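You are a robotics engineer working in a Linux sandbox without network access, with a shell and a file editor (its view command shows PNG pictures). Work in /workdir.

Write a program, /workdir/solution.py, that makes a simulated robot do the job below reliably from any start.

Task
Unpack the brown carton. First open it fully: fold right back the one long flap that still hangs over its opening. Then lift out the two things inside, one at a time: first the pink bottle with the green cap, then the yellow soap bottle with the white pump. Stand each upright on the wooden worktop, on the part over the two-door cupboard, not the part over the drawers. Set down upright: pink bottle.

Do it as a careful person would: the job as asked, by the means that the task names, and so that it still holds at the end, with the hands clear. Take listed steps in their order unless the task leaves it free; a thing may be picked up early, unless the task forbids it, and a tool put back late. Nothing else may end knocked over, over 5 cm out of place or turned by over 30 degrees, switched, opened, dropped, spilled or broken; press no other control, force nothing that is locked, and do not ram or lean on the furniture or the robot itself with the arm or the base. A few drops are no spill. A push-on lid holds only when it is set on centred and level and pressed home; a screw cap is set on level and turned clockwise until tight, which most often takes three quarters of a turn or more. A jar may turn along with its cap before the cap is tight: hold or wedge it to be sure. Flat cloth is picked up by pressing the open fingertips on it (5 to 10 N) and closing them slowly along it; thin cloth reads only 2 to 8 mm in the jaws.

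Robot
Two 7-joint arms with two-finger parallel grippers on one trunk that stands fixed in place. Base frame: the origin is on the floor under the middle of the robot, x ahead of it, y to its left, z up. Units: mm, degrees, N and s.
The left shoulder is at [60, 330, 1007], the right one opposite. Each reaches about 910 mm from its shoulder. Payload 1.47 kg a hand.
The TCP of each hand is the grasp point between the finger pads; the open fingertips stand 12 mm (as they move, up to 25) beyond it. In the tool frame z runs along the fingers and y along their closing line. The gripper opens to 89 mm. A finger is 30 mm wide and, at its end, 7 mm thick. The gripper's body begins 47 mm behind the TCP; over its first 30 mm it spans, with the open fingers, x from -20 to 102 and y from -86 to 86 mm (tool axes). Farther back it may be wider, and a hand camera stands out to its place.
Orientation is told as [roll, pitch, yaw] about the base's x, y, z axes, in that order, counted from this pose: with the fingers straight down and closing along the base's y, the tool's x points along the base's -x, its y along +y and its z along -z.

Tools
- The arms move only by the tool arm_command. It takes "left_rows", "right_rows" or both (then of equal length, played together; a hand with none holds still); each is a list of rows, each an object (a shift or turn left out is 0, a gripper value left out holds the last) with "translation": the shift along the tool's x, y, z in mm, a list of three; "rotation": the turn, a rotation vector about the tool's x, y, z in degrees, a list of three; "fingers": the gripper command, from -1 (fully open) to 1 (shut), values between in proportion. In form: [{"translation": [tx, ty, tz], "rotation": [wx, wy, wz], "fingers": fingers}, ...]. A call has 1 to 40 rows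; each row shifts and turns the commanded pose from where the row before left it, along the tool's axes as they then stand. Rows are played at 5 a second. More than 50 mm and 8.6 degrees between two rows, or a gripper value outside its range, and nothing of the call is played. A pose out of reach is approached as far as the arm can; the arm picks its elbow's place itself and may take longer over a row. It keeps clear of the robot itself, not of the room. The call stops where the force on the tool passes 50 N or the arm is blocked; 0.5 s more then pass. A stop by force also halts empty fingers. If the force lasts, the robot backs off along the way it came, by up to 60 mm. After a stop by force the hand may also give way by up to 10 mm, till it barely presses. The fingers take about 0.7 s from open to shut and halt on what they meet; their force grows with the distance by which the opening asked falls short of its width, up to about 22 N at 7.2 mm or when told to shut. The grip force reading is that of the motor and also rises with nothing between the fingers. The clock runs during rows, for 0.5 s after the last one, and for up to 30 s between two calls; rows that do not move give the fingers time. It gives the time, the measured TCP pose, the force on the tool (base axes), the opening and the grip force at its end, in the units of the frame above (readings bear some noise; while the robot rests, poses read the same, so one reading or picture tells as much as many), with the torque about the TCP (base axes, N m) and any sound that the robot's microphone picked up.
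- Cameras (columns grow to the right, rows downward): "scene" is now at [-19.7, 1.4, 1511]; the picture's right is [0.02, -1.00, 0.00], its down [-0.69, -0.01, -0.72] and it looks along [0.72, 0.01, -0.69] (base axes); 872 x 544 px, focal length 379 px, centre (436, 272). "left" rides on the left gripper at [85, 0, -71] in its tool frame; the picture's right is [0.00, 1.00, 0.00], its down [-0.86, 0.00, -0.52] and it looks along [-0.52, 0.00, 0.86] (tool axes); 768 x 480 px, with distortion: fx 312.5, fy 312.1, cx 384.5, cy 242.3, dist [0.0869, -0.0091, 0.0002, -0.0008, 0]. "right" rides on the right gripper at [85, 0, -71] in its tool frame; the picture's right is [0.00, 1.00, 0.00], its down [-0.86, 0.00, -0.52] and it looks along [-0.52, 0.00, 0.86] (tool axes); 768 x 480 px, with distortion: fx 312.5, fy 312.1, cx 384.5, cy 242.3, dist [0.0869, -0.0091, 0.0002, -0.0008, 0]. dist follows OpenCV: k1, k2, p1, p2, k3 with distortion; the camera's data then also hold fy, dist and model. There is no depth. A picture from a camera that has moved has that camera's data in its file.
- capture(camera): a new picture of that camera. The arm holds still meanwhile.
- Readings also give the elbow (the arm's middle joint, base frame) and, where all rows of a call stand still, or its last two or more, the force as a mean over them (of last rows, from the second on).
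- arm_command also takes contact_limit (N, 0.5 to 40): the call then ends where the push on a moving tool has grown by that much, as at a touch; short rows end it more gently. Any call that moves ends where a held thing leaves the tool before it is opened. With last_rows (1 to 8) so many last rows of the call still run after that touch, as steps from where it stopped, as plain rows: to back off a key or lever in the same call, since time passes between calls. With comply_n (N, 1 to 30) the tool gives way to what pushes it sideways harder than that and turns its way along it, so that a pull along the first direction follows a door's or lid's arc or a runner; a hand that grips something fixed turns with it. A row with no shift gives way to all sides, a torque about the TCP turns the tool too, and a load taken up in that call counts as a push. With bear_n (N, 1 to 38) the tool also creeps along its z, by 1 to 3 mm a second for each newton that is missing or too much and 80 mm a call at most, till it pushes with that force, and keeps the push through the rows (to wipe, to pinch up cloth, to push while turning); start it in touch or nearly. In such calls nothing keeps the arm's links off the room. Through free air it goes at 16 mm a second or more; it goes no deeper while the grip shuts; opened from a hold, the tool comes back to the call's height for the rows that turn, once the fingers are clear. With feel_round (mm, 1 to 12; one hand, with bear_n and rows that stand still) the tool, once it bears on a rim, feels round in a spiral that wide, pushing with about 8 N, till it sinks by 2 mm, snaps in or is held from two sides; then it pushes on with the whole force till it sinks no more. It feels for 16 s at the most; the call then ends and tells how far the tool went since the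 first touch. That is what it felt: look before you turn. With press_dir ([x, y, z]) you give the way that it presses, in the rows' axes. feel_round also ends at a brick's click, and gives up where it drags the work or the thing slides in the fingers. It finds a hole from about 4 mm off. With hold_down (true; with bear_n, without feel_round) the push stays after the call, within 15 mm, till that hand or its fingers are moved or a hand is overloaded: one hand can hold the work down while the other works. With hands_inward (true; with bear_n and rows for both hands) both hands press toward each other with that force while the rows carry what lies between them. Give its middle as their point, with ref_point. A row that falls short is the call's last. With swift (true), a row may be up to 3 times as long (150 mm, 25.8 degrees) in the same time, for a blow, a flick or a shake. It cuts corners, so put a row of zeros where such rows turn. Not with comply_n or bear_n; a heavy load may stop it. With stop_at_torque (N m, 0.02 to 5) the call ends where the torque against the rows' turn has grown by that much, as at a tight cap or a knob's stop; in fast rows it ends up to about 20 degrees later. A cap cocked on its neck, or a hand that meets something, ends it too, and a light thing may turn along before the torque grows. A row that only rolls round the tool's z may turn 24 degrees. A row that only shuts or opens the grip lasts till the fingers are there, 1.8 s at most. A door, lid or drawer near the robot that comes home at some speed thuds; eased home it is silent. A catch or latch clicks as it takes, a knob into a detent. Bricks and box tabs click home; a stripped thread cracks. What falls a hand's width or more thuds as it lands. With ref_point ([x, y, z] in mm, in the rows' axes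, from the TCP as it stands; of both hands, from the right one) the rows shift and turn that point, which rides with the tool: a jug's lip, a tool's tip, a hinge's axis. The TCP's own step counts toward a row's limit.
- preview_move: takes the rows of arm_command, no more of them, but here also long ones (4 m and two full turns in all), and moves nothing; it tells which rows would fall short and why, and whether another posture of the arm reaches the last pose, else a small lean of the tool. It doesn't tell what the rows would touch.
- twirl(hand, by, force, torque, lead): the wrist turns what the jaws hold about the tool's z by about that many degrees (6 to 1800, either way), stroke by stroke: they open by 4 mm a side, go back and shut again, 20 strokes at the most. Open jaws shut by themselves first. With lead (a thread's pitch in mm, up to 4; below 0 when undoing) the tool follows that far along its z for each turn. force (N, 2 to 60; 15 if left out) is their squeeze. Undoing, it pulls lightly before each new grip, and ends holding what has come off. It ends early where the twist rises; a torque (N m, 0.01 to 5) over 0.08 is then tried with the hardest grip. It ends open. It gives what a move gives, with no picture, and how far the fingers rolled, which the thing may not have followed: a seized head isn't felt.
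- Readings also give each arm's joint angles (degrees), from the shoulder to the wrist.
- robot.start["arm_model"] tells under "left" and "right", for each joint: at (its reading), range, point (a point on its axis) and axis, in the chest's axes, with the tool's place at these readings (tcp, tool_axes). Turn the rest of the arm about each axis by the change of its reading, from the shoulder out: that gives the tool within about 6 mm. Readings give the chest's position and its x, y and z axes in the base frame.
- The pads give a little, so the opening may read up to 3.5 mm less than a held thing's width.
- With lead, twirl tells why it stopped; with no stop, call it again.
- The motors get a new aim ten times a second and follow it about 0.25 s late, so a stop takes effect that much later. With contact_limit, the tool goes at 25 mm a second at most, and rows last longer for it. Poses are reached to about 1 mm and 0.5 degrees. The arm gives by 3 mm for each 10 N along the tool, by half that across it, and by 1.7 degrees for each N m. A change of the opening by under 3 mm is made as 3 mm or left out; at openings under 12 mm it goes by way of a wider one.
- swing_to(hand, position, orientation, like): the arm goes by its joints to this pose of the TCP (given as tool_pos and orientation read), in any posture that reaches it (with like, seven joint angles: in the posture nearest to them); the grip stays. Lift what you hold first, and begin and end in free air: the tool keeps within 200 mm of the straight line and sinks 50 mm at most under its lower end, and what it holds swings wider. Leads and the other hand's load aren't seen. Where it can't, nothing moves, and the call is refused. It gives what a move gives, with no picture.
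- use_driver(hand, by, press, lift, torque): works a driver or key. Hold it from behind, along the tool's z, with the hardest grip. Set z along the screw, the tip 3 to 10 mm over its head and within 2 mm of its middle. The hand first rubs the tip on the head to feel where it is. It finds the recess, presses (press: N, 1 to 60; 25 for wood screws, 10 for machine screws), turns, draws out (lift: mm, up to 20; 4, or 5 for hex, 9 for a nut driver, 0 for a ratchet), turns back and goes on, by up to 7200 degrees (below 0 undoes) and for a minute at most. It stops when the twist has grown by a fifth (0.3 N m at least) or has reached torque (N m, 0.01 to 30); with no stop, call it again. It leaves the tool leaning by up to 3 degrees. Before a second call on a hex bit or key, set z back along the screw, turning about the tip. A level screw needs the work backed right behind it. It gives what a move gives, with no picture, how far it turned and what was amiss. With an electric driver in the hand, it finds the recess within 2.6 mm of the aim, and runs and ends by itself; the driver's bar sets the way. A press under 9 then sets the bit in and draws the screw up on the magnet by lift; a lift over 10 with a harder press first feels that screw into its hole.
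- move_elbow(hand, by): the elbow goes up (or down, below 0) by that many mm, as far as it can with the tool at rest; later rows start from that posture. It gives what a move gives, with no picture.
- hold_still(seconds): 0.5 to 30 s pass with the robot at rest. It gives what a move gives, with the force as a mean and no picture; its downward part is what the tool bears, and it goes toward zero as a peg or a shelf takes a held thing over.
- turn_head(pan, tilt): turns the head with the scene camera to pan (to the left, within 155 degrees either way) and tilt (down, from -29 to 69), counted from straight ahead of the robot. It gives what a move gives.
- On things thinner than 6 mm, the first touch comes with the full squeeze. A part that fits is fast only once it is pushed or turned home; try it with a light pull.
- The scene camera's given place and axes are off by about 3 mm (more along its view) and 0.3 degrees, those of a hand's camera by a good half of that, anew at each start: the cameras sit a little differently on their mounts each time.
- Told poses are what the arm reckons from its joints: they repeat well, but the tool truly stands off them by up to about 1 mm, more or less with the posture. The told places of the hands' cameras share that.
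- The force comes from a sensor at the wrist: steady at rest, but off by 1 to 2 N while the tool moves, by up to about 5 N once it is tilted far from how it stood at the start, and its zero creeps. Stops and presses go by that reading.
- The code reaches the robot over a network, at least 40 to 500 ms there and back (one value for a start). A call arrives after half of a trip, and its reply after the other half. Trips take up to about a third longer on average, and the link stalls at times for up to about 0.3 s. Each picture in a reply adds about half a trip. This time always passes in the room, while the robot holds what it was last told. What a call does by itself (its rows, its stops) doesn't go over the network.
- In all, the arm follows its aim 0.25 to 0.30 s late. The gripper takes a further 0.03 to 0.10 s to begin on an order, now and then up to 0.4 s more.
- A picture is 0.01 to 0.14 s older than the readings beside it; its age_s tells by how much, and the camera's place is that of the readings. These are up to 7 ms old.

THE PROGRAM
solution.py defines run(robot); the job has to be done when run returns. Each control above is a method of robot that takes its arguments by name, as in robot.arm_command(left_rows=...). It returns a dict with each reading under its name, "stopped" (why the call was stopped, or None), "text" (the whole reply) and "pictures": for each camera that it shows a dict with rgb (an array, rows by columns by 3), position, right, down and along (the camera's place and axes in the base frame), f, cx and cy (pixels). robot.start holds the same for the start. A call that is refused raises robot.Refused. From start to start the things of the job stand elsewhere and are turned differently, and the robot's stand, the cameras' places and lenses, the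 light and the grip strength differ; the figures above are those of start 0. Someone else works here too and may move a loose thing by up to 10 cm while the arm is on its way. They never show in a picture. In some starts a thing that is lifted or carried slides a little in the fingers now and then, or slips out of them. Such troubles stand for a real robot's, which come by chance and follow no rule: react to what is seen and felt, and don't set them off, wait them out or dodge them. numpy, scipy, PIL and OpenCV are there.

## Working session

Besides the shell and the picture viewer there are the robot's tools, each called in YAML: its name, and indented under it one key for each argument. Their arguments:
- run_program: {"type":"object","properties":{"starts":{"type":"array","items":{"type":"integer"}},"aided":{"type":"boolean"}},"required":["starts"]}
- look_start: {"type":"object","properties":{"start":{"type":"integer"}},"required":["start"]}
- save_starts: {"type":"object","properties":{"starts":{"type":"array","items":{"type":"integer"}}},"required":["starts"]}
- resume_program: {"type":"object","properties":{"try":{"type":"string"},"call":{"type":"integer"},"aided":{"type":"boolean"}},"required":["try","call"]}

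Start 0 reads:
time_s: 0.0
left_tool_pos: [363.7, 145.8, 1237.6]
left_orientation: [0.0, 0.0, 0.0]
left_force: [0.0, 0.0, 0.0]
left_moment: [0.0, 0.0, 0.0]
left_opening: 88.7
left_gripper_force: 0.0
left_joint angles: [57.9, -15.7, -19.9, 86.2, -5.6, 108.4, -143.0]
left_elbow: [57.9, 366.0, 1301.9]
right_tool_pos: [289.1, -137.2, 1300.2]
right_orientation: [0.0, 0.0, 0.1]
right_force: [0.0, 0.0, 0.0]
right_moment: [0.0, 0.0, 0.0]
right_opening: 88.7
right_gripper_force: 0.1
right_joint angles: [45.9, -15.8, -3.9, 74.6, -1.3, 121.2, -138.6]
right_elbow: [42.0, -353.9, 1302.9]
chest position: [0.2, -0.1, 1006.9]
chest axes: [[1.0, 0.0, 0.0], [0.0, 1.0, 0.0], [0.0, 0.0, 1.0]]
head pan, tilt: [1.0, 43.6]
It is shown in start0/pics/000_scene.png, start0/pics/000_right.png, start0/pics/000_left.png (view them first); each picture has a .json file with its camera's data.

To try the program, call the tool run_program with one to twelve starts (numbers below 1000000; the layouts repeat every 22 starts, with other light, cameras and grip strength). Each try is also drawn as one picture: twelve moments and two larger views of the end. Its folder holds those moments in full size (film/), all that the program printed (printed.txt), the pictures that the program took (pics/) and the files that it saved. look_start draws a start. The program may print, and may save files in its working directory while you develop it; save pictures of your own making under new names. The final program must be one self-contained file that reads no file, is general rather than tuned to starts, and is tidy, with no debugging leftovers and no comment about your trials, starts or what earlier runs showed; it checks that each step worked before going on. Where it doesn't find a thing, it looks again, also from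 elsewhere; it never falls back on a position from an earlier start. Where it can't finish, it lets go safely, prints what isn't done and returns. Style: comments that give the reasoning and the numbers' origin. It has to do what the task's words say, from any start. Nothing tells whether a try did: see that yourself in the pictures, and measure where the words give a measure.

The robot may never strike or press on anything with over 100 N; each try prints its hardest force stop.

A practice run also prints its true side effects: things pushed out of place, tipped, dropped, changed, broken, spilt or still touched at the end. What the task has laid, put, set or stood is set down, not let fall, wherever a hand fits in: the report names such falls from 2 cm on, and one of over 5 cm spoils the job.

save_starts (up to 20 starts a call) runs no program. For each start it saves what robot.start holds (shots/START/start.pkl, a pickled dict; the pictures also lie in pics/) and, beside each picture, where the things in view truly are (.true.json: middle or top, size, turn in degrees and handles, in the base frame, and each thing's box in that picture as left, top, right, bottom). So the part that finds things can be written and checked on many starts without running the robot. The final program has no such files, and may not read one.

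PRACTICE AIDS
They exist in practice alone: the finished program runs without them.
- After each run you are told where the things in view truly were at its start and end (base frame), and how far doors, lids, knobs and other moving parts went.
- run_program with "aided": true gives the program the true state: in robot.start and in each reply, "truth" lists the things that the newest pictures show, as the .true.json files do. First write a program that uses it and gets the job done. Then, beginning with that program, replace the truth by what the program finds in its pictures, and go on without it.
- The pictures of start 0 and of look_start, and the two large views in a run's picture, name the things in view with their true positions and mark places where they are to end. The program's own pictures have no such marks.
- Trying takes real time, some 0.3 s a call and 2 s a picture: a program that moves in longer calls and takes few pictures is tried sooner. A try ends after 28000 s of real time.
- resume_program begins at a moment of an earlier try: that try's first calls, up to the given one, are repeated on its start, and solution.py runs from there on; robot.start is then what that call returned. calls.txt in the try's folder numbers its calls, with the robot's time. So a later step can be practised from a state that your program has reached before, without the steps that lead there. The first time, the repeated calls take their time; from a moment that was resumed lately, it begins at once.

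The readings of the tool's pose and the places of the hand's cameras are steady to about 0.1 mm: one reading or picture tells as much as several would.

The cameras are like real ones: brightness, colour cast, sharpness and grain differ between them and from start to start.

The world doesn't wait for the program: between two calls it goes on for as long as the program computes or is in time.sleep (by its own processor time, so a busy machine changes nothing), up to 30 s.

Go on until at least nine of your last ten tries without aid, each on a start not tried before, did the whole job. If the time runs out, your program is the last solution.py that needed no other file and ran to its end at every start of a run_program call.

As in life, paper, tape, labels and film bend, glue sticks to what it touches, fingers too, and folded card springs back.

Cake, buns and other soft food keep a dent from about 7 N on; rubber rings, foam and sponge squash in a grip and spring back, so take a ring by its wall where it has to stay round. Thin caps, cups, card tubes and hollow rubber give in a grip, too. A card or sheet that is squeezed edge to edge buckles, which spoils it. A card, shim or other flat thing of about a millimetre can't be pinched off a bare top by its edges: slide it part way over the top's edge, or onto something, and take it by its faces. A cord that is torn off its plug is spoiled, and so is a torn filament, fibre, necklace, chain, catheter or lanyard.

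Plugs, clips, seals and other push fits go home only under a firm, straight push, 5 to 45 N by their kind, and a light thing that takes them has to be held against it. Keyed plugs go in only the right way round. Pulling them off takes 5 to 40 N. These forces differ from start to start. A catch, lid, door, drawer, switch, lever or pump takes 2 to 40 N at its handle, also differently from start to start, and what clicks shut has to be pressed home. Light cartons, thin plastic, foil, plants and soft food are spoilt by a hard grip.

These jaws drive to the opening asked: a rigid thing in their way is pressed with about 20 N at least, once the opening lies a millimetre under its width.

```bash
cd /workdir; ls -laR . | head -50; cat start0/pics/*.json; nproc; free -g; python3 -V; pip list 2>/dev/null
```

```text
.:
total 16
drwxr-xr-x  4 agent agent 4096 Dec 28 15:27 .
drwxr-xr-x 22 root  root  4096 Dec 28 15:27 ..
drwxr-xr-x  2 agent agent 4096 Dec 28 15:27 pics
drwxr-xr-x  3 agent agent 4096 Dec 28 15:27 start0

./pics:
total 8
drwxr-xr-x 2 agent agent 4096 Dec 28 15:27 .
drwxr-xr-x 4 agent agent 4096 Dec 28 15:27 ..

./start0:
total 12
drwxr-xr-x 3 agent agent 4096 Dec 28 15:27 .
drwxr-xr-x 4 agent agent 4096 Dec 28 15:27 ..
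drwxr-xr-x 2 agent agent 4096 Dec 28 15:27 pics

./start0/pics:
total 1308
drwxr-xr-x 2 agent agent   4096 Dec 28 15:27 .
drwxr-xr-x 3 agent agent   4096 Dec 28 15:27 ..
-rw-r--r-- 1 agent agent    269 Jan  1  1970 000_left.json
-rw-r--r-- 1 agent agent 383095 Jan  1  1970 000_left.png
-rw-r--r-- 1 agent agent    275 Jan  1  1970 000_right.json
-rw-r--r-- 1 agent agent 385732 Jan  1  1970 000_right.png
-rw-r--r-- 1 agent agent    190 Jan  1  1970 000_scene.json
-rw-r--r-- 1 agent agent 544244 Jan  1  1970 000_scene.png
{"position": [278.3, 146.5, 1307.4], "right": [0.001, 1.0, -0.0017], "down": [0.8555, -0.0, 0.5179], "along": [0.5179, -0.002, -0.8555], "f": 312.5, "cx": 384.5, "cy": 242.3, "fy": 312.1, "dist": [0.0869, -0.0091, 0.0002, -0.0008, 0], "model": "radial", "age_s": 0.097}{"position": [204.7, -137.9, 1372.1], "right": [-0.0006, 1.0, -0.0014], "down": [0.8556, 0.0012, 0.5177], "along": [0.5177, -0.0009, -0.8556], "f": 312.5, "cx": 384.5, "cy": 242.3, "fy": 312.1, "dist": [0.0869, -0.0091, 0.0002, -0.0008, 0], "model": "radial", "age_s": 0.111}{"position": [-19.7, 1.4, 1511.0], "right": [0.0175, -0.9998, 0.0], "down": [-0.69, -0.012, -0.7237], "along": [0.7236, 0.0126, -0.6901], "f": 379.0, "cx": 436.0, "cy": 272.0, "age_s": 0.09}2
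               total        used        free      shared  buff/cache   available
Mem:               3           0           3           0           0           3
Swap:              0           0           0
Python 3.13.15
```

View /workdir/start0/pics/000_scene.png

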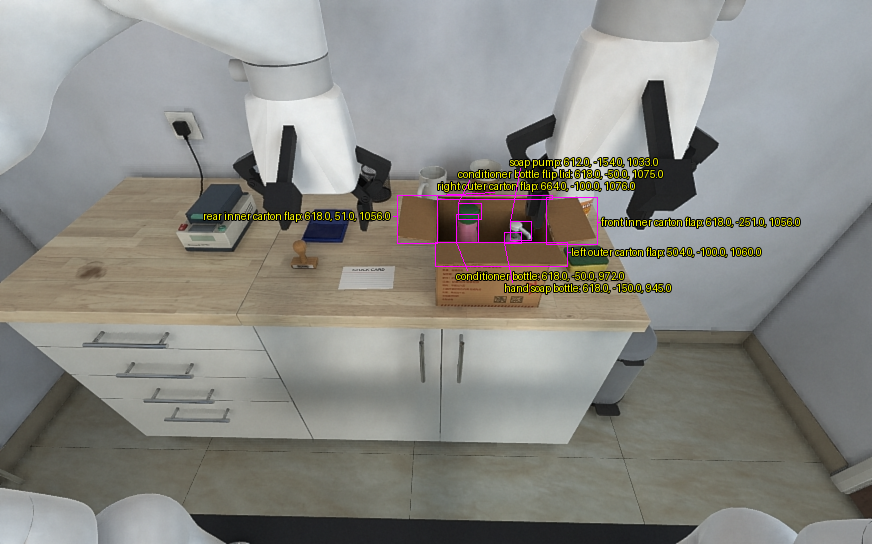

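View /workdir/start0/pics/000_left.png

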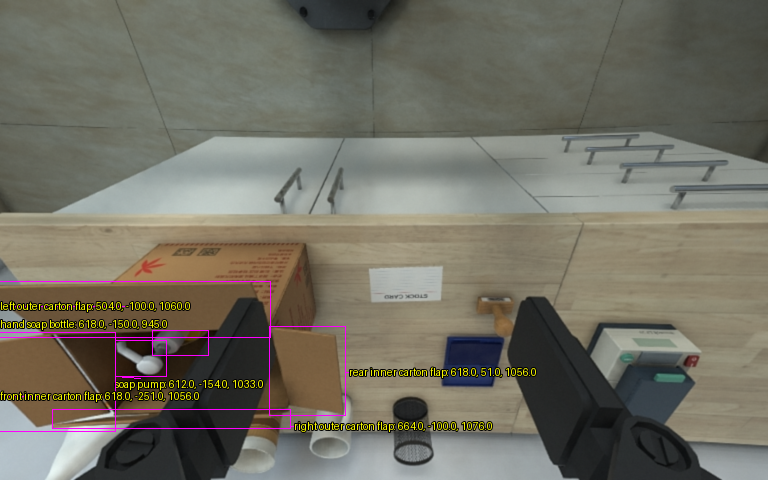

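View /workdir/start0/pics/000_right.png

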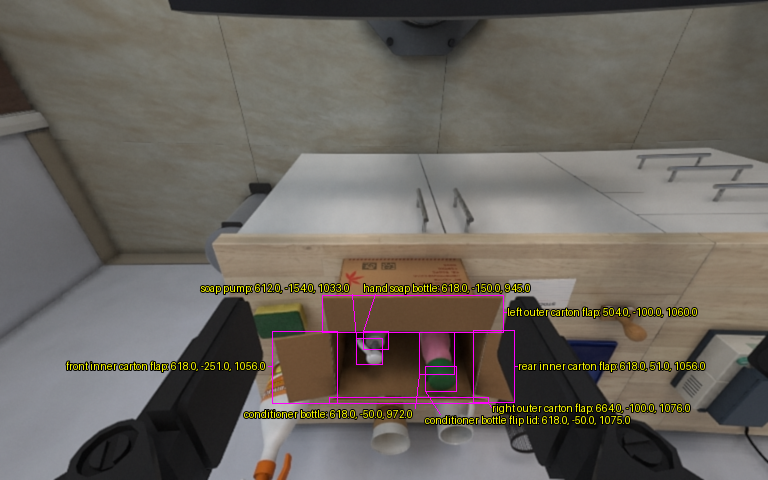

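save_starts:
  starts: [0,1,2,3,4,5,6,7,8,9,10,11,12,13,14,15,16,17,18,19]

```text
shots/0: start.pkl, pics/000_scene.true.json, pics/000_right.true.json, pics/000_left.true.json
shots/1: start.pkl, pics/000_scene.true.json, pics/000_right.true.json, pics/000_left.true.json
shots/2: start.pkl, pics/000_scene.true.json, pics/000_right.true.json, pics/000_left.true.json
shots/3: start.pkl, pics/000_scene.true.json, pics/000_right.true.json, pics/000_left.true.json
shots/4: start.pkl, pics/000_scene.true.json, pics/000_right.true.json, pics/000_left.true.json
shots/5: start.pkl, pics/000_scene.true.json, pics/000_right.true.json, pics/000_left.true.json
shots/6: start.pkl, pics/000_scene.true.json, pics/000_right.true.json, pics/000_left.true.json
shots/7: start.pkl, pics/000_scene.true.json, pics/000_right.true.json, pics/000_left.true.json
shots/8: start.pkl, pics/000_scene.true.json, pics/000_right.true.json, pics/000_left.true.json
shots/9: start.pkl, pics/000_scene.true.json, pics/000_right.true.json, pics/000_left.true.json
shots/10: start.pkl, pics/000_scene.true.json, pics/000_right.true.json, pics/000_left.true.json
shots/11: start.pkl, pics/000_scene.true.json, pics/000_right.true.json, pics/000_left.true.json
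shots/12: start.pkl, pics/000_scene.true.json, pics/000_right.true.json, pics/000_left.true.json
shots/13: start.pkl, pics/000_scene.true.json, pics/000_right.true.json, pics/000_left.true.json
shots/14: start.pkl, pics/000_scene.true.json, pics/000_right.true.json, pics/000_left.true.json
shots/15: start.pkl, pics/000_scene.true.json, pics/000_right.true.json, pics/000_left.true.json
shots/16: start.pkl, pics/000_scene.true.json, pics/000_right.true.json, pics/000_left.true.json
shots/17: start.pkl, pics/000_scene.true.json, pics/000_right.true.json, pics/000_left.true.json
shots/18: start.pkl, pics/000_scene.true.json, pics/000_right.true.json, pics/000_left.true.json
shots/19: start.pkl, pics/000_scene.true.json, pics/000_right.true.json, pics/000_left.true.json
```

save_starts:
  starts: [20,21,22,23,24,25,26,27,28,29,30,31,32,33,34,35,36,37,38,39]

```text
shots/20: start.pkl, pics/000_scene.true.json, pics/000_right.true.json, pics/000_left.true.json
shots/21: start.pkl, pics/000_scene.true.json, pics/000_right.true.json, pics/000_left.true.json
shots/22: start.pkl, pics/000_scene.true.json, pics/000_right.true.json, pics/000_left.true.json
shots/23: start.pkl, pics/000_scene.true.json, pics/000_right.true.json, pics/000_left.true.json
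shots/24: start.pkl, pics/000_scene.true.json, pics/000_right.true.json, pics/000_left.true.json
shots/25: start.pkl, pics/000_scene.true.json, pics/000_right.true.json, pics/000_left.true.json
shots/26: start.pkl, pics/000_scene.true.json, pics/000_right.true.json, pics/000_left.true.json
shots/27: start.pkl, pics/000_scene.true.json, pics/000_right.true.json, pics/000_left.true.json
shots/28: start.pkl, pics/000_scene.true.json, pics/000_right.true.json, pics/000_left.true.json
shots/29: start.pkl, pics/000_scene.true.json, pics/000_right.true.json, pics/000_left.true.json
shots/30: start.pkl, pics/000_scene.true.json, pics/000_right.true.json, pics/000_left.true.json
shots/31: start.pkl, pics/000_scene.true.json, pics/000_right.true.json, pics/000_left.true.json
shots/32: start.pkl, pics/000_scene.true.json, pics/000_right.true.json, pics/000_left.true.json
shots/33: start.pkl, pics/000_scene.true.json, pics/000_right.true.json, pics/000_left.true.json
shots/34: start.pkl, pics/000_scene.true.json, pics/000_right.true.json, pics/000_left.true.json
shots/35: start.pkl, pics/000_scene.true.json, pics/000_right.true.json, pics/000_left.true.json
shots/36: start.pkl, pics/000_scene.true.json, pics/000_right.true.json, pics/000_left.true.json
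shots/37: start.pkl, pics/000_scene.true.json, pics/000_right.true.json, pics/000_left.true.json
shots/38: start.pkl, pics/000_scene.true.json, pics/000_right.true.json, pics/000_left.true.json
shots/39: start.pkl, pics/000_scene.true.json, pics/000_right.true.json, pics/000_left.true.json
```

```bash
cd /workdir; ls shots/0 shots/0/pics; cat shots/0/pics/000_scene.true.json; echo; python3 -c "
import pickle
s=pickle.load(open('shots/0/start.pkl','rb'))
for k,v in s.items():
    if k=='pictures':
        for c,p in v.items(): print(c,{a:(b if a!='rgb' else b.shape) for a,b in p.items()})
    else: print(k,repr(v))
"
```

```text
shots/0:
pics
start.pkl

shots/0/pics:
000_left.json
000_left.png
000_left.true.json
000_right.json
000_right.png
000_right.true.json
000_scene.json
000_scene.png
000_scene.true.json
{"time_s": 0.0, "things": [{"name": "right outer carton flap", "centre": [664.0, -100.0, 1076.0], "handles": [[635.0, -100.0, 1096.0]], "moves": "turns", "axis": [0.0, 1.0, 0.0], "pivot": [694.0, -100.0, 1054.0], "now": 35.0, "shut_open": [0.0, 170.0], "box": [437, 195, 552, 199]}, {"name": "conditioner bottle", "centre": [618.0, -50.0, 972.0], "size": [76.0, 44.0, 195.0], "yaw": 0.0, "tilt": 0, "foot_top_z": [875.0, 1070.0], "box": [456, 214, 478, 242]}, {"name": "hand soap bottle", "centre": [618.0, -150.0, 945.0], "size": [92.0, 62.0, 140.0], "yaw": 0.0, "tilt": 0, "foot_top_z": [875.0, 1015.0], "box": [504, 232, 521, 243]}, {"name": "left outer carton flap", "centre": [504.0, -100.0, 1060.0], "handles": [[470.0, -100.0, 1067.0]], "moves": "turns", "axis": [0.0, -1.0, 0.0], "pivot": [541.0, -100.0, 1054.0], "now": 170.0, "shut_open": [0.0, 170.0], "box": [435, 242, 567, 266]}, {"name": "rear inner carton flap", "centre": [618.0, 51.0, 1056.0], "handles": [[618.0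, 86.0, 1062.0]], "moves": "turns", "axis": [-1.0, 0.0, 0.0], "pivot": [618.0, 14.0, 1050.0], "now": 170.0, "shut_open": [0.0, 170.0], "box": [397, 195, 437, 243]}, {"name": "conditioner bottle flip lid", "centre": [618.0, -50.0, 1075.0], "handles": [[618.0, -73.0, 1071.0]], "moves": "turns", "axis": [-1.0, 0.0, 0.0], "pivot": [618.0, -30.0, 1071.0], "now": -0.0, "shut_open": [0.0, 150.0], "box": [458, 203, 481, 219]}, {"name": "soap pump", "centre": [612.0, -154.0, 1033.0], "handles": [[618.0, -150.0, 1043.0]], "moves": "slides", "axis": [0.0, 0.0, -1.0], "now": -0.0, "shut_open": [0.0, 13.0], "box": [510, 221, 531, 240]}, {"name": "front inner carton flap", "centre": [618.0, -251.0, 1056.0], "handles": [[618.0, -286.0, 1062.0]], "moves": "turns", "axis": [1.0, 0.0, 0.0], "pivot": [618.0, -214.0, 1050.0], "now": 170.0, "shut_open": [0.0, 170.0], "box": [546, 197, 597, 244]}]}
stopped None
text 'time_s: 0.0\nleft_tool_pos: [363.7, 145.8, 1237.6]\nleft_orientation: [0.0, 0.0, 0.0]\nleft_force: [0.0, 0.0, 0.0]\nleft_moment: [0.0, 0.0, 0.0]\nleft_opening: 88.7\nleft_gripper_force: 0.0\nleft_joint angles: [57.9, -15.7, -19.9, 86.2, -5.6, 108.4, -143.0]\nleft_elbow: [57.9, 366.0, 1301.9]\nright_tool_pos: [289.1, -137.2, 1300.2]\nright_orientation: [0.0, 0.0, 0.1]\nright_force: [0.0, 0.0, 0.0]\nright_moment: [0.0, 0.0, 0.0]\nright_opening: 88.7\nright_gripper_force: 0.1\nright_joint angles: [45.9, -15.8, -3.9, 74.6, -1.3, 121.2, -138.6]\nright_elbow: [42.0, -353.9, 1302.9]\nchest position: [0.2, -0.1, 1006.9]\nchest axes: [[1.0, 0.0, 0.0], [0.0, 1.0, 0.0], [0.0, 0.0, 1.0]]\nhead pan, tilt: [1.0, 43.6]'
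time_s 0.0
left_tool_pos [363.7, 145.8, 1237.6]
left_orientation [0.0, 0.0, 0.0]
left_force [0.0, 0.0, 0.0]
left_moment [0.0, 0.0, 0.0]
left_opening 88.7
left_gripper_force 0.0
left_joint angles [57.9, -15.7, -19.9, 86.2, -5.6, 108.4, -143.0]
left_elbow [57.9, 366.0, 1301.9]
right_tool_pos [289.1, -137.2, 1300.2]
right_orientation [0.0, 0.0, 0.1]
right_force [0.0, 0.0, 0.0]
right_moment [0.0, 0.0, 0.0]
right_opening 88.7
right_gripper_force 0.1
right_joint angles [45.9, -15.8, -3.9, 74.6, -1.3, 121.2, -138.6]
right_elbow [42.0, -353.9, 1302.9]
chest position [0.2, -0.1, 1006.9]
chest axes [[1.0, 0.0, 0.0], [0.0, 1.0, 0.0], [0.0, 0.0, 1.0]]
head pan, tilt [1.0, 43.6]
scene {'position': array([-1.970e+01,  1.400e+00,  1.511e+03]), 'right': array([ 0.0175, -0.9998,  0.    ]), 'down': array([-0.69  , -0.012 , -0.7237]), 'along': array([ 0.7236,  0.0126, -0.6901]), 'f': 379.0, 'cx': 436.0, 'cy': 272.0, 'age_s': 0.09, 'rgb': (544, 872, 3)}
right {'position': array([ 204.7, -137.9, 1372.1]), 'right': array([-6.0e-04,  1.0e+00, -1.4e-03]), 'down': array([0.8556, 0.0012, 0.5177]), 'along': array([ 0.5177, -0.0009, -0.8556]), 'f': 312.5, 'cx': 384.5, 'cy': 242.3, 'fy': 312.1, 'dist': array([ 0.0869, -0.0091,  0.0002, -0.0008,  0.    ]), 'model': 'radial', 'age_s': 0.111, 'rgb': (480, 768, 3)}
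left {'position': array([ 278.3,  146.5, 1307.4]), 'right': array([ 0.001 ,  1.    , -0.0017]), 'down': array([ 0.8555, -0.    ,  0.5179]), 'along': array([ 0.5179, -0.002 , -0.8555]), 'f': 312.5, 'cx': 384.5, 'cy': 242.3, 'fy': 312.1, 'dist': array([ 0.0869, -0.0091,  0.0002, -0.0008,  0.    ]), 'model': 'radial', 'age_s': 0.097, 'rgb': (480, 768, 3)}
arm_model {'left': {'at': [57.94, -15.66, -19.87, 86.2, -5.56, 108.45, -143.02], 'range': [[-175.0, 175.0], [-116.0, 118.0], [-175.0, 175.0], [-3.0, 181.0], [-175.0, 175.0], [-95.0, 178.0], [-175.0, 175.0]], 'point': [[60.0, 330.0, 0.0], [60.0, 330.0, 0.0], [18.0, 397.0, 282.1], [58.4, 366.2, 295.5], [302.8, 191.5, 477.2], [302.8, 191.5, 477.2], [363.6, 145.7, 380.3]], 'axis': [[0.0, 0.0, -1.0], [0.8475, 0.5308, 0.0], [0.1433, -0.2288, -0.9629], [0.6234, 0.7765, -0.0917], [-0.7575, 0.5706, -0.3172], [0.6016, 0.7988, 0.0002], [-0.0007, 0.0003, 1.0]], 'slides': [False, False, False, False, False, False, False], 'tcp': [363.7, 145.7, 230.5], 'tool_axes': [[-1.0, 0.0, -0.0007], [0.0, 1.0, -0.0003], [0.0007, -0.0003, -1.0]]}, 'right': {'at': [45.87, -15.84, -3.87, 74.58, -1.26, 121.23, -138.59], 'range': [[-175.0, 175.0], [-116.0, 118.0], [-175.0, 175.0], [-3.0, 181.0], [-175.0, 175.0], [-95.0, 178.0], [-175.0, 175.0]], 'point': [[60.0, -330.0, 0.0], [60.0, -330.0, 0.0], [4.3, -387.4, 281.9], [41.9, -353.7, 296.2], [232.3, -187.5, 540.0], [232.3, -187.5, 540.0], [289.2, -137.2, 443.0]], 'axis': [[0.0, 0.0, 1.0], [-0.7178, 0.6963, 0.0], [-0.1901, -0.196, 0.962], [-0.6709, 0.7413, 0.0184], [0.6404, 0.5667, 0.5184], [-0.6625, 0.749, -0.0004], [0.0002, -0.0004, -1.0]], 'slides': [False, False, False, False, False, False, False], 'tcp': [289.3, -137.2, 293.2], 'tool_axes': [[-1.0, -0.0015, -0.0002], [-0.0015, 1.0, -0.0004], [0.0002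, -0.0004, -1.0]]}}
```

```bash
cd /workdir; mkdir -p dev viz; cat > dev/summ.py <<'E'
import json,pickle,numpy as np
for i in range(40):
    T={}
    for c in ('scene','left','right'):
        for t in json.load(open(f'shots/{i}/pics/000_{c}.true.json'))['things']: T.setdefault(t['name'],t)
    s=pickle.load(open(f'shots/{i}/start.pkl','rb'))
    print('---',i,s['left_tool_pos'],s['right_tool_pos'],s['head pan, tilt'],s['chest position'],s['pictures']['scene']['position'],s['pictures']['scene']['f'])
    if i<24:
      for n,t in sorted(T.items()):
        if 'flap' in n: print('  ',n[:11],t['pivot'],t['axis'],t['now'],t['handles'])
        elif 'size' in t: print('  ',n,t['centre'],t['size'],t['yaw'],t['foot_top_z'])
E
python3 dev/summ.py
cat > dev/mont.py <<'E'
import sys
from PIL import Image
def mont(files,out,cols,scale=1.0):
    ims=[Image.open(f).convert('RGB') if isinstance(f,str) else Image.fromarray(f) for f in files]
    w=int(max(i.width for i in ims)*scale);h=int(max(i.height for i in ims)*scale)
    M=Image.new('RGB',(w*cols,h*((len(ims)+cols-1)//cols)))
    for k,i in enumerate(ims): M.paste(i.resize((int(i.width*scale),int(i.height*scale)),Image.LANCZOS),(k%cols*w,k//cols*h))
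    M.save(out)
if __name__=='__main__': mont(sys.argv[4:],sys.argv[1],int(sys.argv[2]),float(sys.argv[3]))
E
python3 -c "
import sys,pickle;sys.path.insert(0,'dev')
from mont import mont
for j in range(4):
    mont([pickle.load(open(f'shots/{i}/start.pkl','rb'))['pictures']['scene']['rgb'] for i in range(j*6,j*6+6)],f'viz/s{j}.png',2)
"
```

```text
--- 0 [363.7, 145.8, 1237.6] [289.1, -137.2, 1300.2] [1.0, 43.6] [0.2, -0.1, 1006.9] [-1.970e+01  1.400e+00  1.511e+03] 379.0
   conditioner bottle [618.0, -50.0, 972.0] [76.0, 44.0, 195.0] 0.0 [875.0, 1070.0]
   front inner [618.0, -214.0, 1050.0] [1.0, 0.0, 0.0] 170.0 [[618.0, -286.0, 1062.0]]
   hand soap bottle [618.0, -150.0, 945.0] [92.0, 62.0, 140.0] 0.0 [875.0, 1015.0]
   left outer  [541.0, -100.0, 1054.0] [0.0, -1.0, 0.0] 170.0 [[470.0, -100.0, 1067.0]]
   rear inner  [618.0, 14.0, 1050.0] [-1.0, 0.0, 0.0] 170.0 [[618.0, 86.0, 1062.0]]
   right outer [694.0, -100.0, 1054.0] [0.0, 1.0, 0.0] 35.0 [[635.0, -100.0, 1096.0]]
--- 1 [369.7, 131.1, 1237.7] [296.1, -122.2, 1302.8] [4.8, 45.1] [0.0, -0.2, 1007.3] [ -21.     6.7 1508.9] 346.3
   conditioner bottle [687.0, 0.0, 972.0] [76.0, 44.0, 195.0] 0.0 [875.0, 1070.0]
   hand soap bottle [687.0, -100.0, 945.0] [92.0, 62.0, 140.0] 0.0 [875.0, 1015.0]
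   left outer  [610.0, -50.0, 1054.0] [0.0, -1.0, 0.0] 170.0 [[539.0, -50.0, 1067.0]]
   rear inner  [687.0, 64.0, 1050.0] [-1.0, 0.0, 0.0] 170.0 [[687.0, 136.0, 1062.0]]
   right outer [763.0, -50.0, 1054.0] [0.0, 1.0, 0.0] 35.0 [[704.0, -50.0, 1096.0]]
--- 2 [312.8, 69.1, 1237.2] [328.5, -212.8, 1262.2] [5.9, 29.9] [0.1, 0.1, 1006.9] [ -12.     9.3 1531.9] 380.6
   conditioner bottle [667.0, -50.0, 972.0] [76.0, 44.0, 195.0] 0.0 [875.0, 1070.0]
   front inner [667.0, -214.0, 1050.0] [1.0, 0.0, 0.0] 170.0 [[667.0, -286.0, 1062.0]]
   hand soap bottle [667.0, -150.0, 945.0] [92.0, 62.0, 140.0] 0.0 [875.0, 1015.0]
   left outer  [590.0, -100.0, 1054.0] [0.0, -1.0, 0.0] 170.0 [[519.0, -100.0, 1067.0]]
   rear inner  [667.0, 14.0, 1050.0] [-1.0, 0.0, 0.0] 170.0 [[667.0, 86.0, 1062.0]]
   right outer [743.0, -100.0, 1054.0] [0.0, 1.0, 0.0] 35.0 [[684.0, -100.0, 1096.0]]
--- 3 [301.9, 108.8, 1292.1] [287.7, -141.2, 1307.5] [3.6, 33.8] [-0.0, 0.0, 1007.1] [ -13.5    5.6 1525.8] 401.1
   conditioner bottle [701.0, 0.0, 972.0] [76.0, 44.0, 195.0] 0.0 [875.0, 1070.0]
   hand soap bottle [701.0, -100.0, 945.0] [92.0, 62.0, 140.0] 0.0 [875.0, 1015.0]
   left outer  [624.0, -50.0, 1054.0] [0.0, -1.0, 0.0] 170.0 [[553.0, -50.0, 1067.0]]
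   right outer [777.0, -50.0, 1054.0] [0.0, 1.0, 0.0] 35.0 [[718.0, -50.0, 1096.0]]
--- 4 [356.2, 163.0, 1237.9] [355.6, -163.1, 1237.5] [-1.6, 43.3] [-0.1, 0.0, 1007.2] [ -19.3   -2.3 1511.5] 403.3
   conditioner bottle [660.0, 0.0, 972.0] [76.0, 44.0, 195.0] 0.0 [875.0, 1070.0]
   front inner [660.0, -164.0, 1050.0] [1.0, 0.0, 0.0] 170.0 [[660.0, -236.0, 1062.0]]
   hand soap bottle [660.0, -100.0, 945.0] [92.0, 62.0, 140.0] 0.0 [875.0, 1015.0]
   left outer  [583.0, -50.0, 1054.0] [0.0, -1.0, 0.0] 170.0 [[512.0, -50.0, 1067.0]]
   printed carton [660.0, -50.0, 961.0] [153.0, 228.0, 182.0] 0.0 [870.0, 1052.0]
   rear inner  [660.0, 64.0, 1050.0] [-1.0, 0.0, 0.0] 170.0 [[660.0, 136.0, 1062.0]]
   right outer [736.0, -50.0, 1054.0] [0.0, 1.0, 0.0] 35.0 [[677.0, -50.0, 1096.0]]
--- 5 [370.2, 128.1, 1237.4] [353.3, -168.2, 1266.3] [-0.3, 45.6] [0.1, 0.0, 1007.1] [-2.1200e+01 -4.0000e-01  1.5081e+03] 357.9
   conditioner bottle [618.0, 0.0, 972.0] [76.0, 44.0, 195.0] 0.0 [875.0, 1070.0]
   front inner [618.0, -164.0, 1050.0] [1.0, 0.0, 0.0] 170.0 [[618.0, -236.0, 1062.0]]
   hand soap bottle [618.0, -100.0, 945.0] [92.0, 62.0, 140.0] 0.0 [875.0, 1015.0]
   left outer  [541.0, -50.0, 1054.0] [0.0, -1.0, 0.0] 170.0 [[470.0, -50.0, 1067.0]]
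   printed carton [618.0, -50.0, 961.0] [153.0, 228.0, 182.0] 0.0 [870.0, 1052.0]
   rear inner  [618.0, 64.0, 1050.0] [-1.0, 0.0, 0.0] 170.0 [[618.0, 136.0, 1062.0]]
   right outer [694.0, -50.0, 1054.0] [0.0, 1.0, 0.0] 35.0 [[635.0, -50.0, 1096.0]]
--- 6 [363.5, 146.2, 1238.1] [363.0, -147.3, 1237.2] [8.4, 40.6] [0.1, -0.1, 1007.1] [ -18.3   12.3 1515.5] 377.2
   conditioner bottle [603.0, 0.0, 972.0] [76.0, 44.0, 195.0] 0.0 [875.0, 1070.0]
   front inner [603.0, -164.0, 1050.0] [1.0, 0.0, 0.0] 170.0 [[603.0, -236.0, 1062.0]]
   hand soap bottle [603.0, -100.0, 945.0] [92.0, 62.0, 140.0] 0.0 [875.0, 1015.0]
   left outer  [526.0, -50.0, 1054.0] [0.0, -1.0, 0.0] 170.0 [[455.0, -50.0, 1067.0]]
   printed carton [603.0, -50.0, 961.0] [153.0, 228.0, 182.0] 0.0 [870.0, 1052.0]
   rear inner  [603.0, 64.0, 1050.0] [-1.0, 0.0, 0.0] 170.0 [[603.0, 136.0, 1062.0]]
   right outer [679.0, -50.0, 1054.0] [0.0, 1.0, 0.0] 35.0 [[620.0, -50.0, 1096.0]]
--- 7 [345.9, 183.5, 1262.7] [353.8, -168.1, 1237.1] [10.3, 45.6] [-0.0, -0.1, 1007.0] [ -22.4   14.4 1508.2] 381.8
   conditioner bottle [686.0, 50.0, 972.0] [76.0, 44.0, 195.0] 0.0 [875.0, 1070.0]
   front inner [686.0, -114.0, 1050.0] [1.0, 0.0, 0.0] 170.0 [[686.0, -186.0, 1062.0]]
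   hand soap bottle [686.0, -50.0, 945.0] [92.0, 62.0, 140.0] 0.0 [875.0, 1015.0]
   left outer  [609.0, 0.0, 1054.0] [0.0, -1.0, 0.0] 170.0 [[538.0, 0.0, 1067.0]]
   rear inner  [686.0, 114.0, 1050.0] [-1.0, 0.0, 0.0] 170.0 [[686.0, 186.0, 1062.0]]
   right outer [762.0, 0.0, 1054.0] [0.0, 1.0, 0.0] 35.0 [[703.0, 0.0, 1096.0]]
--- 8 [347.4, 181.0, 1237.3] [373.3, -118.3, 1237.1] [2.8, 37.2] [0.1, 0.0, 1007.1] [ -15.3    4.3 1520.5] 380.6
   conditioner bottle [730.0, 71.0, 972.0] [76.0, 44.0, 195.0] 0.0 [875.0, 1070.0]
   front inner [730.0, -93.0, 1050.0] [1.0, 0.0, 0.0] 170.0 [[730.0, -165.0, 1062.0]]
   hand soap bottle [730.0, -29.0, 945.0] [92.0, 62.0, 140.0] 0.0 [875.0, 1015.0]
   left outer  [653.0, 21.0, 1054.0] [0.0, -1.0, 0.0] 170.0 [[582.0, 21.0, 1067.0]]
   rear inner  [730.0, 135.0, 1050.0] [-1.0, 0.0, 0.0] 170.0 [[730.0, 207.0, 1062.0]]
   right outer [806.0, 21.0, 1054.0] [0.0, 1.0, 0.0] 35.0 [[747.0, 21.0, 1096.0]]
--- 9 [279.3, 157.6, 1314.9] [369.4, -129.6, 1237.1] [7.6, 45.5] [0.0, 0.0, 1006.9] [ -21.8   10.7 1508.2] 384.9
   conditioner bottle [730.0, 79.0, 972.0] [76.0, 44.0, 195.0] 0.0 [875.0, 1070.0]
   front inner [730.0, -85.0, 1050.0] [1.0, 0.0, 0.0] 170.0 [[730.0, -157.0, 1062.0]]
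   hand soap bottle [730.0, -21.0, 945.0] [92.0, 62.0, 140.0] 0.0 [875.0, 1015.0]
   left outer  [653.0, 29.0, 1054.0] [0.0, -1.0, 0.0] 170.0 [[582.0, 29.0, 1067.0]]
   right outer [806.0, 29.0, 1054.0] [0.0, 1.0, 0.0] 35.0 [[747.0, 29.0, 1096.0]]
--- 10 [296.2, 120.8, 1292.8] [368.1, -131.7, 1237.4] [6.7, 37.4] [0.0, -0.2, 1007.1] [ -15.9   10.1 1520.2] 330.7
   conditioner bottle [604.0, 0.0, 972.0] [76.0, 44.0, 195.0] 0.0 [875.0, 1070.0]
   front inner [604.0, -164.0, 1050.0] [1.0, 0.0, 0.0] 170.0 [[604.0, -236.0, 1062.0]]
   hand soap bottle [604.0, -100.0, 945.0] [92.0, 62.0, 140.0] 0.0 [875.0, 1015.0]
   left outer  [527.0, -50.0, 1054.0] [0.0, -1.0, 0.0] 170.0 [[456.0, -50.0, 1067.0]]
   printed carton [604.0, -50.0, 961.0] [153.0, 228.0, 182.0] 0.0 [870.0, 1052.0]
   rear inner  [604.0, 64.0, 1050.0] [-1.0, 0.0, 0.0] 170.0 [[604.0, 136.0, 1062.0]]
   right outer [680.0, -50.0, 1054.0] [0.0, 1.0, 0.0] 35.0 [[621.0, -50.0, 1096.0]]
--- 11 [310.3, 78.4, 1237.5] [335.3, -203.2, 1236.7] [2.3, 34.3] [0.1, -0.1, 1007.1] [ -13.6    3.6 1524.9] 441.2
   conditioner bottle [602.0, -50.0, 972.0] [76.0, 44.0, 195.0] 0.0 [875.0, 1070.0]
   front inner [602.0, -214.0, 1050.0] [1.0, 0.0, 0.0] 170.0 [[602.0, -286.0, 1062.0]]
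   hand soap bottle [602.0, -150.0, 945.0] [92.0, 62.0, 140.0] 0.0 [875.0, 1015.0]
   left outer  [525.0, -100.0, 1054.0] [0.0, -1.0, 0.0] 170.0 [[454.0, -100.0, 1067.0]]
   printed carton [602.0, -100.0, 961.0] [153.0, 228.0, 182.0] 0.0 [870.0, 1052.0]
   rear inner  [602.0, 14.0, 1050.0] [-1.0, 0.0, 0.0] 170.0 [[602.0, 86.0, 1062.0]]
   right outer [678.0, -100.0, 1054.0] [0.0, 1.0, 0.0] 35.0 [[619.0, -100.0, 1096.0]]
--- 12 [295.8, 122.9, 1267.8] [344.6, -186.7, 1237.1] [-2.3, 45.8] [0.1, -0.0, 1007.1] [ -20.5   -3.3 1507. ] 356.7
   conditioner bottle [730.0, -31.0, 972.0] [76.0, 44.0, 195.0] 0.0 [875.0, 1070.0]
   front inner [730.0, -195.0, 1050.0] [1.0, 0.0, 0.0] 170.0 [[730.0, -267.0, 1062.0]]
   hand soap bottle [730.0, -131.0, 945.0] [92.0, 62.0, 140.0] 0.0 [875.0, 1015.0]
   left outer  [653.0, -81.0, 1054.0] [0.0, -1.0, 0.0] 170.0 [[582.0, -81.0, 1067.0]]
   right outer [806.0, -81.0, 1054.0] [0.0, 1.0, 0.0] 35.0 [[747.0, -81.0, 1096.0]]Traceback (most recent call last):
  File "/workdir/dev/summ.py", line 11, in <module>
    elif 'size' in t: print('  ',n,t['centre'],t['size'],t['yaw'],t['foot_top_z'])
                                   ~^^^^^^^^^^
KeyError: 'centre'
```

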